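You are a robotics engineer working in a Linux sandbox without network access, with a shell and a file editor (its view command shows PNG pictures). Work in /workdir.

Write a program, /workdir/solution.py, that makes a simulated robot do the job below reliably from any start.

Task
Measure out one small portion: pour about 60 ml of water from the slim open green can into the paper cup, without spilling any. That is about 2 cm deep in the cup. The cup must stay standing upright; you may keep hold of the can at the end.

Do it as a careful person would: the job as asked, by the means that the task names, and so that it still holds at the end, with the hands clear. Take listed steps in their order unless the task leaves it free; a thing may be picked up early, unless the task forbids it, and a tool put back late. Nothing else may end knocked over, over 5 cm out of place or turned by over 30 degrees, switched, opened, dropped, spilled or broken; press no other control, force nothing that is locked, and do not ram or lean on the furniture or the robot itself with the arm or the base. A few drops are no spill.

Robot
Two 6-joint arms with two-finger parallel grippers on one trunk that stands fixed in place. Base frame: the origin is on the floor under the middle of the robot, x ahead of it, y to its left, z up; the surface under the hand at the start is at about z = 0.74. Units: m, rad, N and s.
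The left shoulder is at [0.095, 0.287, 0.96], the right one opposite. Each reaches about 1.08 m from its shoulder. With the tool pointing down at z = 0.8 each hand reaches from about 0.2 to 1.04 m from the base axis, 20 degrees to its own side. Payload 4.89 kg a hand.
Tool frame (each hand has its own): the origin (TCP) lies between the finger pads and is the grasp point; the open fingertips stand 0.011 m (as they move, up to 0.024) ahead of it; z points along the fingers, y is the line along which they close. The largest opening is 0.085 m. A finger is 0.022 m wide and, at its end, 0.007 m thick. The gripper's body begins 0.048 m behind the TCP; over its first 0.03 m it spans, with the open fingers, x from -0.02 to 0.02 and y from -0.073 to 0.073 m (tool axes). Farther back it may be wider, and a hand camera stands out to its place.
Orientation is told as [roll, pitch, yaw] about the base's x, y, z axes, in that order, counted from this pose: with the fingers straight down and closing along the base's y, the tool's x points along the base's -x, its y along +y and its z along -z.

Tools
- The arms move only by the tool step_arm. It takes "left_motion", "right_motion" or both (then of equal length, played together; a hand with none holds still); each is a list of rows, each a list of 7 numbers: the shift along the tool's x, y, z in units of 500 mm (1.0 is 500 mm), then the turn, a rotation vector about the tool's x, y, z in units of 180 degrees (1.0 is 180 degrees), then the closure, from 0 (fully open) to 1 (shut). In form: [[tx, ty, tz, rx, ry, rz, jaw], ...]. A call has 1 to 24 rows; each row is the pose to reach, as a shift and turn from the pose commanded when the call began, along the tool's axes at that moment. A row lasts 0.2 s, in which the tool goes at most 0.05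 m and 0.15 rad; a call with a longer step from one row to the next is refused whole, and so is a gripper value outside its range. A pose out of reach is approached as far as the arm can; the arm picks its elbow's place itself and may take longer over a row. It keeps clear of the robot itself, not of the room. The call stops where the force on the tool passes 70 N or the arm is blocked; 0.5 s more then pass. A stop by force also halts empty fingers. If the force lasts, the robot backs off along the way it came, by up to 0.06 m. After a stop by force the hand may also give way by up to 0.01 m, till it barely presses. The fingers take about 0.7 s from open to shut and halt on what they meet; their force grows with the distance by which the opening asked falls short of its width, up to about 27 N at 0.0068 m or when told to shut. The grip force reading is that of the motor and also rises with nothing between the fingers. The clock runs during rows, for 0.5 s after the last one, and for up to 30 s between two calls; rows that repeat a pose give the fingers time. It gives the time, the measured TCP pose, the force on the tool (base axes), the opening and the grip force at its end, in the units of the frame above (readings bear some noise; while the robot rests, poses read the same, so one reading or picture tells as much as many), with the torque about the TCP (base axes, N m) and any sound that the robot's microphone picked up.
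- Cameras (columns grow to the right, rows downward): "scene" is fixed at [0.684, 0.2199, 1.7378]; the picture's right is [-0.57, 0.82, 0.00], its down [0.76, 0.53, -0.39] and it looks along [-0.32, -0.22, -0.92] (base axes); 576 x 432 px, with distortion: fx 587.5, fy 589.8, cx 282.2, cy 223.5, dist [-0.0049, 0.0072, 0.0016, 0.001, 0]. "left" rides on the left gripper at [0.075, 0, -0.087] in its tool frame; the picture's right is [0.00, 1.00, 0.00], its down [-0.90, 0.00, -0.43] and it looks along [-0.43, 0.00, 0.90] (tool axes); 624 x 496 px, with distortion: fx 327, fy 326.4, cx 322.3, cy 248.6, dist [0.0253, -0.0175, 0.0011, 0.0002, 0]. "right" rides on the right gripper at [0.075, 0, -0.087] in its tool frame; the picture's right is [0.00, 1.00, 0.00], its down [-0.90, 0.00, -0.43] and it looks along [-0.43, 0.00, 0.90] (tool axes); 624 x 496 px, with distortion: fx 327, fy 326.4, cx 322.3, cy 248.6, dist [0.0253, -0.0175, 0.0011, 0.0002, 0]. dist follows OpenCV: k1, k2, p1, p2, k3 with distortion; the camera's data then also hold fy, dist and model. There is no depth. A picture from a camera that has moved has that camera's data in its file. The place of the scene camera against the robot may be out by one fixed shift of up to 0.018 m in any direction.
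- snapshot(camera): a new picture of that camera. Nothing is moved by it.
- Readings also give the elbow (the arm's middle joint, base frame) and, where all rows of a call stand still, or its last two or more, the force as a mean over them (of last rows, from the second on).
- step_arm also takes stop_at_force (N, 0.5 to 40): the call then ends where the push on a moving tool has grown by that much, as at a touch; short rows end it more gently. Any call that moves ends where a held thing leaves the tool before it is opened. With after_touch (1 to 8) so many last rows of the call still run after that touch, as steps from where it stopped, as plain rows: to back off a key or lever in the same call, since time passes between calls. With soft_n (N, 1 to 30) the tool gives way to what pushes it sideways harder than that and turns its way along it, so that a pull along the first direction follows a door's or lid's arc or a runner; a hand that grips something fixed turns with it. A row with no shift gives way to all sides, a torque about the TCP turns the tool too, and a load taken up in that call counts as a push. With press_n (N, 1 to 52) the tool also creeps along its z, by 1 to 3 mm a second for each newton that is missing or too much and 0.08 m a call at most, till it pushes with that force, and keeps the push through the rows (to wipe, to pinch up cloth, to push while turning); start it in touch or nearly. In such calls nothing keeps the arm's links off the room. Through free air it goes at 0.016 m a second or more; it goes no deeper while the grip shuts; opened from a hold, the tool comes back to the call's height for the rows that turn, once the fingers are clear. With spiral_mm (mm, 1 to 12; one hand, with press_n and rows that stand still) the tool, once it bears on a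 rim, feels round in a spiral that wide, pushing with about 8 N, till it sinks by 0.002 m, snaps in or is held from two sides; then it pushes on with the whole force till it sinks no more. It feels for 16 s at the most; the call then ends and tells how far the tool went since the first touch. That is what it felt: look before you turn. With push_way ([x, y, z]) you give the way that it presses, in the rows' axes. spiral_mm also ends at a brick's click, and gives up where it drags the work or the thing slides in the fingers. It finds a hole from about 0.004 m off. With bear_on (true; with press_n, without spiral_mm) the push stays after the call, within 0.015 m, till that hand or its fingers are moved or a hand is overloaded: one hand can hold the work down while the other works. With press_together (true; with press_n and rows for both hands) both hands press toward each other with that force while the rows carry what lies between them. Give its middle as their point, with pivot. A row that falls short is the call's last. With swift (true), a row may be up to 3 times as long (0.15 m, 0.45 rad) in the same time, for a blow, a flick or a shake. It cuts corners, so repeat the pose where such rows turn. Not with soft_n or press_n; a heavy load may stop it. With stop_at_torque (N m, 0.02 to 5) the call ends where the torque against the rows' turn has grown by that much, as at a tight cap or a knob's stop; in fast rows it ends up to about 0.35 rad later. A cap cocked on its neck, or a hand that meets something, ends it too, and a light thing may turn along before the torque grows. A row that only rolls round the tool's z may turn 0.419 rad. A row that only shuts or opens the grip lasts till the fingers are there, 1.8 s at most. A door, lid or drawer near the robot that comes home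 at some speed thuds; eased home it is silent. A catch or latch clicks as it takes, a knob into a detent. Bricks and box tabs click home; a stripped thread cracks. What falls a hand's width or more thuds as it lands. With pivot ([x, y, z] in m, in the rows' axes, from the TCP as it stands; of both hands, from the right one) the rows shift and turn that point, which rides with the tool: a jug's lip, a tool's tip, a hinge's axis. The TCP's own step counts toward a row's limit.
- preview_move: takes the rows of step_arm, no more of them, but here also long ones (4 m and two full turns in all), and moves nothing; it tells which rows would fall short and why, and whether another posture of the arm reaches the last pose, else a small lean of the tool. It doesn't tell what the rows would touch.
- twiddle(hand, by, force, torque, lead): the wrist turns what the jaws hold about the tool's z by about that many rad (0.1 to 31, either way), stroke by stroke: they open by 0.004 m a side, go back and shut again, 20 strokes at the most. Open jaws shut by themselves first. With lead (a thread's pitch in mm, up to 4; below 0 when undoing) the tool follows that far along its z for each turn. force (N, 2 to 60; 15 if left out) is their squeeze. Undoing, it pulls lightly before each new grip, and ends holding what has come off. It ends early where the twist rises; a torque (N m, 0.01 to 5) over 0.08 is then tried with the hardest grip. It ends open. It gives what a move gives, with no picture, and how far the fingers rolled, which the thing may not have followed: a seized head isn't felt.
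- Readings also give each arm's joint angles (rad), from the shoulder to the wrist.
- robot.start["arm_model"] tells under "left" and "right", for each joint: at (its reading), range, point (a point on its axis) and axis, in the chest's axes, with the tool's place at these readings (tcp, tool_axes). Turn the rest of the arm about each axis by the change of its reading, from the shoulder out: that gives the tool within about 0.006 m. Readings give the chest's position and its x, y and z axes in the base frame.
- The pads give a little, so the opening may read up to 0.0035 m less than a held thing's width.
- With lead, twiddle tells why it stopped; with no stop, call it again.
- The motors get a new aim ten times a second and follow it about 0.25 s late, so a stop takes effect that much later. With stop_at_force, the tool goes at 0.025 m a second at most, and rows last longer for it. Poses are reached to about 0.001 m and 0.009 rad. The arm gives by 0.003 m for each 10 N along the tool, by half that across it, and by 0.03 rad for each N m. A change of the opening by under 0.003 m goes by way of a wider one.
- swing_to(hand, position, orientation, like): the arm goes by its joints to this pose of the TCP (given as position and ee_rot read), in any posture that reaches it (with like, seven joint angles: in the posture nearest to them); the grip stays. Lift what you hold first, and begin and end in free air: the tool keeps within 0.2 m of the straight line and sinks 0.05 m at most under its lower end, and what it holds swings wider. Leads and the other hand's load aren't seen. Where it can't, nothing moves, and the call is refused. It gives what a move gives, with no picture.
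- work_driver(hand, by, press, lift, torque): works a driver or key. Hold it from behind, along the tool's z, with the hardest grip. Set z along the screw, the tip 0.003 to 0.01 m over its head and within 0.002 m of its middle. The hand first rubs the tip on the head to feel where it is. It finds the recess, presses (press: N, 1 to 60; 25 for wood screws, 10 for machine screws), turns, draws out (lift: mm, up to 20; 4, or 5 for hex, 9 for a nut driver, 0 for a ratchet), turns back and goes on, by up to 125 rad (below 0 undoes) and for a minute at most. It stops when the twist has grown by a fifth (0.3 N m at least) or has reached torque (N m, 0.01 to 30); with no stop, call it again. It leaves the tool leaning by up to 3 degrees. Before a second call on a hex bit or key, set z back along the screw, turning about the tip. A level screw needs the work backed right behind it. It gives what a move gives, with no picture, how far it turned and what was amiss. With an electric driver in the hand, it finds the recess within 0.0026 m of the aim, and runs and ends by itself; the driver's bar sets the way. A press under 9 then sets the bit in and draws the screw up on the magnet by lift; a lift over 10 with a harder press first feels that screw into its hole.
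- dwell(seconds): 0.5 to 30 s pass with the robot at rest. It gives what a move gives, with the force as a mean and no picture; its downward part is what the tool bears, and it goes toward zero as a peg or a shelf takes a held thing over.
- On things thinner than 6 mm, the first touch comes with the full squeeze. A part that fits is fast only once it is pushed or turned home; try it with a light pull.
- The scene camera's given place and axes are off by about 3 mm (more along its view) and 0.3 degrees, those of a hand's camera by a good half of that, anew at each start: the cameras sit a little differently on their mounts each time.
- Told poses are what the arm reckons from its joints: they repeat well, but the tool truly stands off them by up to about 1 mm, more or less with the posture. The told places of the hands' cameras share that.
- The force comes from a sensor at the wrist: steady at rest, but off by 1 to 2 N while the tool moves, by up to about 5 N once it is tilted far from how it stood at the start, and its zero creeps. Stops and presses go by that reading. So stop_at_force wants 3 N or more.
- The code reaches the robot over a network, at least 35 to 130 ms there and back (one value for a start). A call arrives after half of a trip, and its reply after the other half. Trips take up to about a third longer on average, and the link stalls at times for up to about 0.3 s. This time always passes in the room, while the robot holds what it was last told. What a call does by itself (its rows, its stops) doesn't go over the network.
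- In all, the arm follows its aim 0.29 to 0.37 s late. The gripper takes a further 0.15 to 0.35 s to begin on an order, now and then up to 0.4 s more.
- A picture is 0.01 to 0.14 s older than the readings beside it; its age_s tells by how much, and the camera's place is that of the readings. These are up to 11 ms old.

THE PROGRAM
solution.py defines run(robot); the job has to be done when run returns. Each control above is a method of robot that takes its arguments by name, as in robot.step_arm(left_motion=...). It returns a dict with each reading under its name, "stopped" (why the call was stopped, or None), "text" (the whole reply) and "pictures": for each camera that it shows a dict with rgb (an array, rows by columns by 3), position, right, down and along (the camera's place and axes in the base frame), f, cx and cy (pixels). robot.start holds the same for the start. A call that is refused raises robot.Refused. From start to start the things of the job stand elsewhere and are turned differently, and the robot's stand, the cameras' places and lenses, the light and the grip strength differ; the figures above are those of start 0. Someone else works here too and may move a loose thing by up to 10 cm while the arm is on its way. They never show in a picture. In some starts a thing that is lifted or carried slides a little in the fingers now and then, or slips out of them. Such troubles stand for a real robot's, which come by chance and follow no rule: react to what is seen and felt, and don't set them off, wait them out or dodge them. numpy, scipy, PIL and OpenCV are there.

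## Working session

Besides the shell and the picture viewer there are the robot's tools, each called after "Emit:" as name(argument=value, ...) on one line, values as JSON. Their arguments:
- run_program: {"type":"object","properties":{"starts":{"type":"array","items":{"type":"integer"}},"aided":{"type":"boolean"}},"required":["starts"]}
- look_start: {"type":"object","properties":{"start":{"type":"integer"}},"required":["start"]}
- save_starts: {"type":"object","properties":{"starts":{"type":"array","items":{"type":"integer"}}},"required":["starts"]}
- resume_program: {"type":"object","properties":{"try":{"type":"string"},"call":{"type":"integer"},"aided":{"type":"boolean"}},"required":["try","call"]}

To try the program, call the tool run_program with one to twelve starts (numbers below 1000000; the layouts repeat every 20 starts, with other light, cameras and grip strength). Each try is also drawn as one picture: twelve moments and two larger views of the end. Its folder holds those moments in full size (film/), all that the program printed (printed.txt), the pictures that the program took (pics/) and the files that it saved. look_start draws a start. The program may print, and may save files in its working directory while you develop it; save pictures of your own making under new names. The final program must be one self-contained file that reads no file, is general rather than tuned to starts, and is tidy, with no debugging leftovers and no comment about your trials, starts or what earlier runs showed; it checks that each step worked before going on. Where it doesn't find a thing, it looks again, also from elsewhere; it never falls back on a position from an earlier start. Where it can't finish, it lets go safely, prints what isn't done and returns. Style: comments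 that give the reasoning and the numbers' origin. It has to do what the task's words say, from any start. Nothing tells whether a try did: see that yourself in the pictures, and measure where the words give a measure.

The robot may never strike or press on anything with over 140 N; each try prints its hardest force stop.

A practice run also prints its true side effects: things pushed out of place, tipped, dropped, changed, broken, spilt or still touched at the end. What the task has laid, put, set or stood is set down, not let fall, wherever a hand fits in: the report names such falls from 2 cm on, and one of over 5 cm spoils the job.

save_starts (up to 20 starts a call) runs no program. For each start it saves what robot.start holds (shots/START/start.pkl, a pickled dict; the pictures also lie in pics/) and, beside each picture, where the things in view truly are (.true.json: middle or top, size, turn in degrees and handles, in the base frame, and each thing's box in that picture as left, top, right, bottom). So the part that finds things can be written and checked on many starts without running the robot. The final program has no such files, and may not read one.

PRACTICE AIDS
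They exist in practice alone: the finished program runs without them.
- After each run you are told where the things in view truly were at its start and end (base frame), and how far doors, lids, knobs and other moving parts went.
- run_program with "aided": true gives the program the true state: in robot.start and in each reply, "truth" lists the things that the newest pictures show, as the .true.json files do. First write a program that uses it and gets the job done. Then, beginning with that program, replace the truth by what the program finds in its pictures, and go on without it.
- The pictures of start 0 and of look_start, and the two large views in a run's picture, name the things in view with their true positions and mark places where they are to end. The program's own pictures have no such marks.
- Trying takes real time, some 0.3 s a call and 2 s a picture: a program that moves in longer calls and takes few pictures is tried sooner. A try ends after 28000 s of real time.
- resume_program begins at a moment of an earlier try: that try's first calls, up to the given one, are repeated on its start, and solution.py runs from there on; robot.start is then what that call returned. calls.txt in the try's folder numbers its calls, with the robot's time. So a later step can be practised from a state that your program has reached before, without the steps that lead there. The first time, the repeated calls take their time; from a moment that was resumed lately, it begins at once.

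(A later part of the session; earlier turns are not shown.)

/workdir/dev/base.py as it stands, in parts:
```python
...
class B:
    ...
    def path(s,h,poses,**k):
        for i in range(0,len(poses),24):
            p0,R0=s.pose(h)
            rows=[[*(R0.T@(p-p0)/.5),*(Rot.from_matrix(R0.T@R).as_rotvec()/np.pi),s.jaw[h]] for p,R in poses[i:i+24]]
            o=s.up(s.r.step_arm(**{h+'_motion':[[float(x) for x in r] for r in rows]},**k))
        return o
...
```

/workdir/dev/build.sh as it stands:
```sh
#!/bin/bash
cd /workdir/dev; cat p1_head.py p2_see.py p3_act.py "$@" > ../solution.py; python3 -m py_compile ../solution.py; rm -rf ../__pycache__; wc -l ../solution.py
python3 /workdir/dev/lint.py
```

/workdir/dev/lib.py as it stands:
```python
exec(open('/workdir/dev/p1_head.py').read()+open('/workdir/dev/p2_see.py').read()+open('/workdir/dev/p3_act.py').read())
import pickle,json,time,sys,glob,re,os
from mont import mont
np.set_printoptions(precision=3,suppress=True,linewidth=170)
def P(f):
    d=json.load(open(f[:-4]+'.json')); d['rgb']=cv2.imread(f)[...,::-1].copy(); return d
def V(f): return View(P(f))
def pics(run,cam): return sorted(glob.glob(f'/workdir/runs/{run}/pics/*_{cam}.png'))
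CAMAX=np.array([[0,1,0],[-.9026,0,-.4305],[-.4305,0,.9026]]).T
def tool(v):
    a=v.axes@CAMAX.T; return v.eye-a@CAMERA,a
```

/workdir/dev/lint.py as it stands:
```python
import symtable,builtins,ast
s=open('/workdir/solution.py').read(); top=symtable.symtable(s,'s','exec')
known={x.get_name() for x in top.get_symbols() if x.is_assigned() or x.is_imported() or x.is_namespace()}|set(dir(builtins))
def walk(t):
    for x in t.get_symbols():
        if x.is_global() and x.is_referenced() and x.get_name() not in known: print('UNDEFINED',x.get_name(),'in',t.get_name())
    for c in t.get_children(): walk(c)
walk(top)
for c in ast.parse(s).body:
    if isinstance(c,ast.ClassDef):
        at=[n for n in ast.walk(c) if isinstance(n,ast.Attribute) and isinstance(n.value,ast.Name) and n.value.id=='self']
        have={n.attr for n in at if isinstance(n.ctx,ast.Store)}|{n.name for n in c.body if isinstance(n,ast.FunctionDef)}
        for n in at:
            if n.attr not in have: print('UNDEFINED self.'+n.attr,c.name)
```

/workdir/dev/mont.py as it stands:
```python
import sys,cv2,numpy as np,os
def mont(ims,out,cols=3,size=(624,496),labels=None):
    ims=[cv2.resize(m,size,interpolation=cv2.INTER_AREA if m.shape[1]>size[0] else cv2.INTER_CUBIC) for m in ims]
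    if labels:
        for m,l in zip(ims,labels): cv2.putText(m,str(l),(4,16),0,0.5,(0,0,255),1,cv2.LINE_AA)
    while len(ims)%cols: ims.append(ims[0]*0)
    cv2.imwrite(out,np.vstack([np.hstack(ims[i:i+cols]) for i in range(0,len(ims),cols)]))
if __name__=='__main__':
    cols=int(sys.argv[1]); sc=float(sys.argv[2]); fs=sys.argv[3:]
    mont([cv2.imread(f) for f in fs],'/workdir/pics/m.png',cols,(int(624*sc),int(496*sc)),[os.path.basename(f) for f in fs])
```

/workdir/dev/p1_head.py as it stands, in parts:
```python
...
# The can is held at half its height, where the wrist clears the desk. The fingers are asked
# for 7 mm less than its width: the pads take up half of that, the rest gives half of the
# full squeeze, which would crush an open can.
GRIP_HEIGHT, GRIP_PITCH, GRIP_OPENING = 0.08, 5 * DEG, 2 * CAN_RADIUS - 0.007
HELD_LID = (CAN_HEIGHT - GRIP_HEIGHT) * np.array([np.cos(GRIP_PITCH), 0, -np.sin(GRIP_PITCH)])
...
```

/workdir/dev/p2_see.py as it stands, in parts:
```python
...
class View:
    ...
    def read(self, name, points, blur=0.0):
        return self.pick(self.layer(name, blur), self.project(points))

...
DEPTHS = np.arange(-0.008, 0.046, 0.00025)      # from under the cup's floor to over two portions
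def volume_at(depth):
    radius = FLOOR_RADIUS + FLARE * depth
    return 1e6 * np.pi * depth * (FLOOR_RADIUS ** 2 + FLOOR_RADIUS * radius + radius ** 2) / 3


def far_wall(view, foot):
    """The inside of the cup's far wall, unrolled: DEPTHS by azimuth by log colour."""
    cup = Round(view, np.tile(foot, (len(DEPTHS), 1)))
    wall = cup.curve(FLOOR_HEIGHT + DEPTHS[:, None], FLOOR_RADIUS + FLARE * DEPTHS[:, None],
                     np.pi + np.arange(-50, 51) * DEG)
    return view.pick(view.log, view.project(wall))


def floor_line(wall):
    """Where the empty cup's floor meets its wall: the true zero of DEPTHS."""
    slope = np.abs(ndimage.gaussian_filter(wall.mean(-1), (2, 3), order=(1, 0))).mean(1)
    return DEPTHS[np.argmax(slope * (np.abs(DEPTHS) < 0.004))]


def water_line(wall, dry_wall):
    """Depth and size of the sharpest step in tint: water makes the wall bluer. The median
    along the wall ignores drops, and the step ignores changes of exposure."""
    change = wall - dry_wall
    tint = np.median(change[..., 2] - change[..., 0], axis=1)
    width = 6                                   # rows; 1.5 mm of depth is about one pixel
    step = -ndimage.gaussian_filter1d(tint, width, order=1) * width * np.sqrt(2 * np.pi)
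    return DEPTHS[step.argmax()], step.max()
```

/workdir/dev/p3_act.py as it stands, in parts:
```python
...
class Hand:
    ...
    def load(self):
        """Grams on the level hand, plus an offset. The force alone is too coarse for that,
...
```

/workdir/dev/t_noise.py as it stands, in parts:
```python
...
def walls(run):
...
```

View /workdir/pics/m.png

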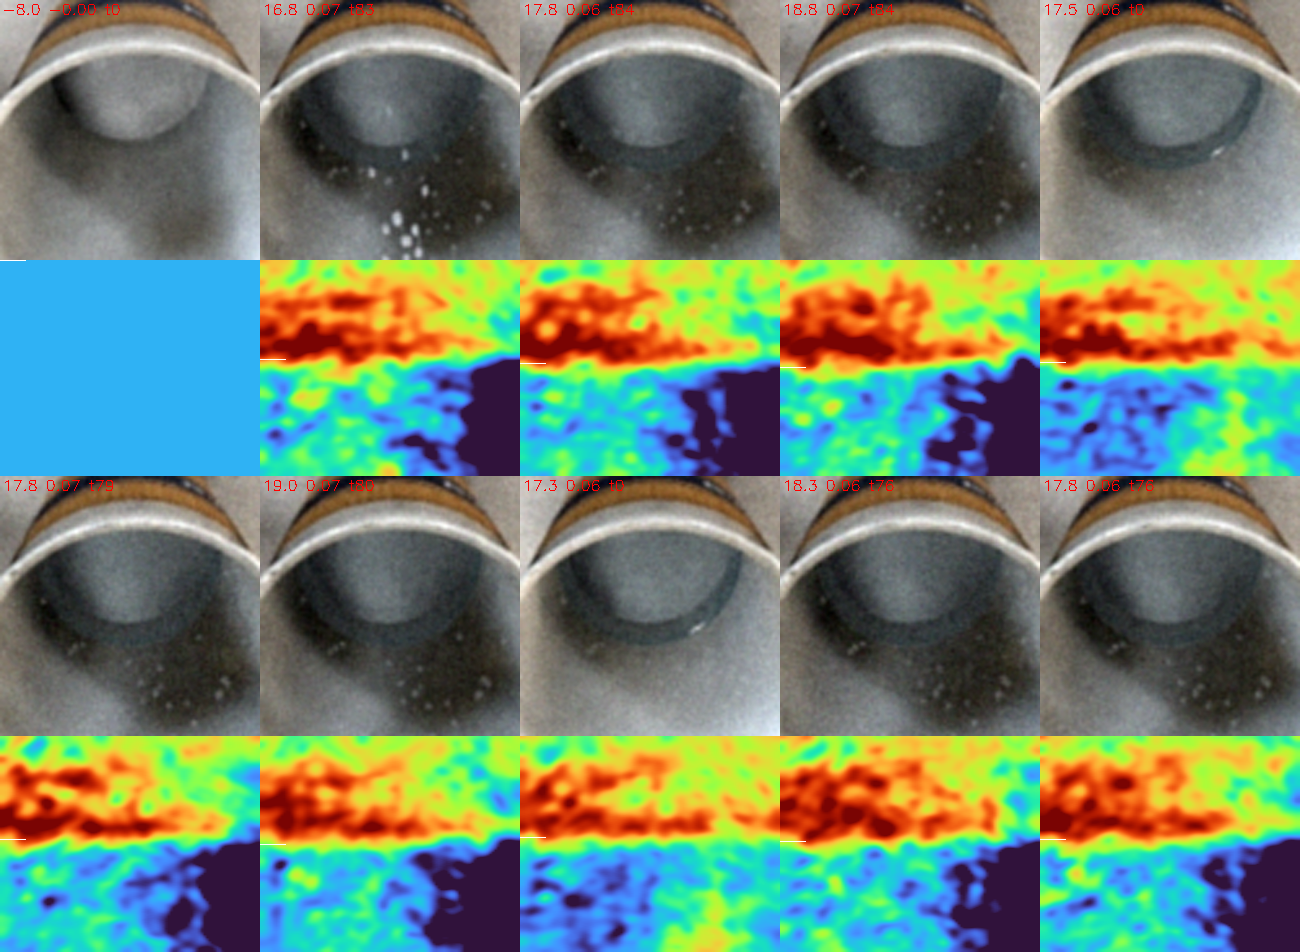

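```bash
cd /workdir/dev; cat > t_est.py <<'E'
from t_noise import *
from scipy import stats
runs=[os.path.basename(os.path.dirname(f)) for f in sorted(glob.glob('../runs/02[034]_*/log.txt')) if 'LINE' in open(f).read()]
W={}
for r in runs:
    cup,dry,out=walls(r); W[r]=(far_wall(V(dry),cup),[(far_wall(V(f),cup),t) for f,t in out])
pickle.dump(W,open('/tmp/W.pkl','wb'))
def mk(width,trim):
    def f(w,d):
        ch=w-d; s=-ndimage.gaussian_filter1d(ch[...,2]-ch[...,0],width,axis=0,order=1)*width*np.sqrt(2*np.pi)
        s=stats.trim_mean(s,trim,axis=1); return DEPTHS[s.argmax()],s.max()
    return f
E={'old':water_line,'t6':mk(6,.15),'m6':mk(6,0),'t8':mk(8,.15),'med6':mk(6,.48)}
for k,f in E.items():
    d,ws=W['024_start43']; v=np.array([volume_at(f(w,d)[0]-floor_line(d)) for w,t in ws[13:]]); 
    dif=[];neg=[];pos=[];drop=[]
    for r,(d,ws) in W.items():
        R=[f(w,d) for w,t in ws]; vv=np.array([volume_at(x[0]-floor_line(d)) for x in R]); dif.append(vv[-1]-vv[-2])
        neg+= [x[1] for x,(w,t) in list(zip(R,ws))[:5] if t<77.5]; pos+=[x[1] for x in R[-4:]]; drop.append(min(np.diff(vv[-7:]).min(),0))
    print(k,'43: %.1f sd %.2f'%(v.mean(),v.std()),'final-last mean %.1f sd %.2f'%(np.mean(dif),np.std(dif)),'drops',np.round(np.sort(drop)[:4],1),'dry max %.3f wet min %.3f'%(max(neg),min(pos)))
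f=E['t6']
for r,(d,ws) in W.items():
    print(r[-7:],' '.join('%.0f(%.0f)'%(volume_at(f(w,d)[0]-floor_line(d)),f(w,d)[1]*100) for w,t in ws[4:22]))
E
python3 t_est.py
```

```text
old 43: 55.7 sd 1.49 final-last mean -0.7 sd 0.83 drops [-2.3 -1.6 -1.6 -1.6] dry max 0.021 wet min 0.049
t6 43: 55.8 sd 1.12 final-last mean -0.4 sd 0.83 drops [-2.3 -1.6 -0.8 -0.8] dry max 0.019 wet min 0.055
m6 43: 55.7 sd 0.87 final-last mean -0.3 sd 0.55 drops [-1.6 -0.8 -0.8 -0.8] dry max 0.019 wet min 0.054
t8 43: 56.2 sd 0.86 final-last mean -0.2 sd 0.82 drops [-2.3 -0.8 -0.8 -0.8] dry max 0.021 wet min 0.066
med6 43: 55.7 sd 1.43 final-last mean -0.1 sd 1.36 drops [-3.1 -2.3 -1.6 -1.5] dry max 0.019 wet min 0.056
start16 11(0) 0(3) 15(5) 23(7) 23(7) 38(7) 41(7) 44(7) 48(7) 51(7) 51(8) 51(8) 51(8) 51(8) 59(8) 58(7) 58(8) 61(8)
_start2 136(1) -7(3) 9(3) 14(4) 32(6) 33(6) 44(7) 43(7) 53(6) 55(6) 56(6) 62(6) 61(8)
start20 -12(2) -11(2) 6(4) 23(6) 38(6) 43(6) 45(6) 48(6) 51(7) 55(7) 56(7) 57(7) 57(7) 61(7) 60(8)
start28 5(2) 7(3) 20(4) 21(4) 28(5) 38(8) 38(8) 44(7) 44(7) 51(8) 51(7) 57(7) 62(6) 62(8)
start30 -13(2) 9(2) 25(6) 28(7) 45(6) 46(7) 51(7) 55(6) 55(6) 59(6) 61(6) 60(7)
start31 12(1) 23(1) 5(4) 20(7) 23(5) 36(5) 45(7) 45(7) 51(7) 51(7) 58(7) 58(7) 59(7) 58(7)
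start35 -12(1) 3(3) 20(7) 21(7) 24(5) 33(5) 45(7) 46(7) 52(7) 52(7) 52(7) 58(7) 58(7) 58(7) 67(6) 68(7)
start39 -10(1) 7(6) 18(6) 27(8) 30(8) 30(9) 38(9) 38(9) 51(8) 57(8) 58(8) 62(8) 62(8)
start12 20(1) -10(1) 15(5) 21(9) 22(9) 28(9) 27(9) 33(8) 33(8) 50(8) 55(9) 57(8) 55(9)
start41 -3(2) 1(6) 25(8) 25(9) 39(10) 45(9) 47(9) 50(10) 52(9) 53(9) 52(9) 58(9) 58(7)
start43 51(1) 71(1) 3(2) 25(4) 25(5) 37(5) 36(6) 51(7) 53(7) 56(7) 56(6) 55(6) 56(7) 57(7) 53(6) 58(6) 55(6) 56(7)
start46 1(1) 9(7) 9(4) 23(7) 42(7) 44(8) 45(8) 51(7) 52(7) 53(7) 58(8) 57(8)
start48 -8(2) 0(2) 24(5) 24(6) 32(6) 30(7) 35(6) 36(6) 51(6) 57(6) 58(7) 58(6)
start50 -5(1) -5(1) -7(2) 6(4) 23(7) 31(7) 31(7) 47(7) 51(7) 52(8) 54(7) 58(7) 58(9)
start54 -1(1) 51(1) 7(3) 23(5) 45(7) 45(7) 53(7) 56(7) 58(7) 59(8)
start58 17(1) -8(2) 16(7) 16(7) 20(5) 29(7) 30(7) 41(7) 42(7) 48(8) 49(7) 51(8) 50(8) 56(8) 55(8) 65(7) 66(8)
```

```bash
cd /workdir/dev; python3 - <<'E'
s=open('p2_see.py').read()
old=s[s.index('    """Depth and size of the sharpest step'):s.index("    width = 6   ")]
new='''    """Depth and size of the sharpest step in tint: water makes the wall bluer. The mean
    along the wall evens out grain and drops, and the step ignores changes of exposure."""
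    change = wall - dry_wall
    tint = np.mean(change[..., 2] - change[..., 0], axis=1)
'''
open('p2_see.py','w').write(s.replace(old,new))
E
cat > t_est2.py <<'E'
from lib import *
W=pickle.load(open('/tmp/W.pkl','rb')); f=water_line
for r,(d,ws) in W.items():
    print(r[-7:],' '.join('%.0f(%.1f)'%(volume_at(f(w,d)[0]-floor_line(d)),f(w,d)[1]*100) if i<5 else '%.0f'%volume_at(f(w,d)[0]-floor_line(d)) for i,(w,t) in enumerate(ws[3:26])))
E
python3 t_est2.py
```

```text
start16 33(0.7) 11(0.4) 0(3.0) 14(4.7) 23(7.1) 23 38 41 43 48 51 51 51 51 51 58 58 58 61 60
_start2 139(0.8) 137(0.8) -7(3.1) 9(3.0) 14(3.7) 33 33 44 43 53 55 56 62 61
start20 -11(1.3) -12(2.0) -12(2.0) 6(4.3) 23(6.2) 39 43 45 48 51 55 56 57 57 61 60
start28 5(2.1) 3(1.6) 5(3.2) 19(3.9) 21(3.9) 29 38 38 44 45 51 51 57 62 62
start30 -12(1.1) -11(1.9) 10(2.5) 26(5.8) 28(6.5) 45 47 51 55 55 58 60 60
start31 7(0.5) 14(0.6) 23(0.6) 7(3.5) 20(6.5) 20 36 45 45 52 51 57 57 59 59
start35 -7(0.6) -13(1.0) 1(3.3) 20(6.5) 21(6.5) 24 34 45 45 52 52 52 58 58 58 67 67
start39 -10(0.8) -10(0.9) 7(6.5) 18(6.1) 27(8.0) 30 30 39 38 51 56 58 62 62
start12 25(0.8) 20(1.4) -12(1.5) 14(4.4) 21(9.1) 22 28 27 33 33 50 55 57 56
start41 -13(1.1) -3(2.2) 2(5.6) 25(8.2) 25(9.4) 40 45 47 51 52 53 53 58 58
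start43 13(1.5) 1(1.0) 70(1.1) 3(1.9) 25(4.3) 25 37 36 51 52 55 55 55 56 57 54 57 55 56 56 56 56 56
start46 1(1.4) 1(1.4) 9(6.7) 9(4.1) 22(7.0) 42 44 45 51 52 53 58 57
start48 -1(2.2) -9(1.6) -1(2.0) 23(5.0) 25(5.6) 31 30 36 36 53 56 58 58
start50 -5(1.2) -5(0.9) -4(1.3) -8(2.4) 5(3.7) 23 32 31 47 51 52 55 58 58
start54 3(0.9) 1(1.3) -12(1.0) 7(3.2) 23(4.5) 45 45 54 56 59 59
start58 9(0.7) 17(0.8) -8(2.4) 16(7.2) 16(7.3) 20 30 30 41 43 48 49 51 50 55 55 65 66
```

```bash
cd /workdir/dev; python3 - <<'E'
s=open('p1_head.py').read()
old='''# for 7 mm less than its width: the pads take up half of that, the rest gives half of the
# full squeeze, which would crush an open can.
'''
new='''# for 7 mm less than its width: the pads take up half of that, and the rest gives half of
# the full squeeze, to spare the open can's thin wall.
'''
assert old in s; open('p1_head.py','w').write(s.replace(old,new))
E
./build.sh; tail -15 ../solution.py; grep -n "open(\|truth\|_log" ../solution.py; awk 'length>100' ../solution.py
```

```text
907 ../solution.py
                self.let_go()
        except (Unfinished, self.robot.Refused) as trouble:
            print(f"The right hand could not be cleared: {trouble}.")


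def run(robot):
    job = Job(robot)
    try:
        job.do()
    except (Unfinished, robot.Refused) as trouble:
        print(f"Not done: about {job.poured:.0f} of {PORTION} ml are poured, and {trouble}.")
        job.give_up()
        return
    measure = "the water line" if job.seen else "weight and tilt alone; no water line was seen"
    print(f"Poured about {job.poured:.0f} ml, going by {measure}.")
```

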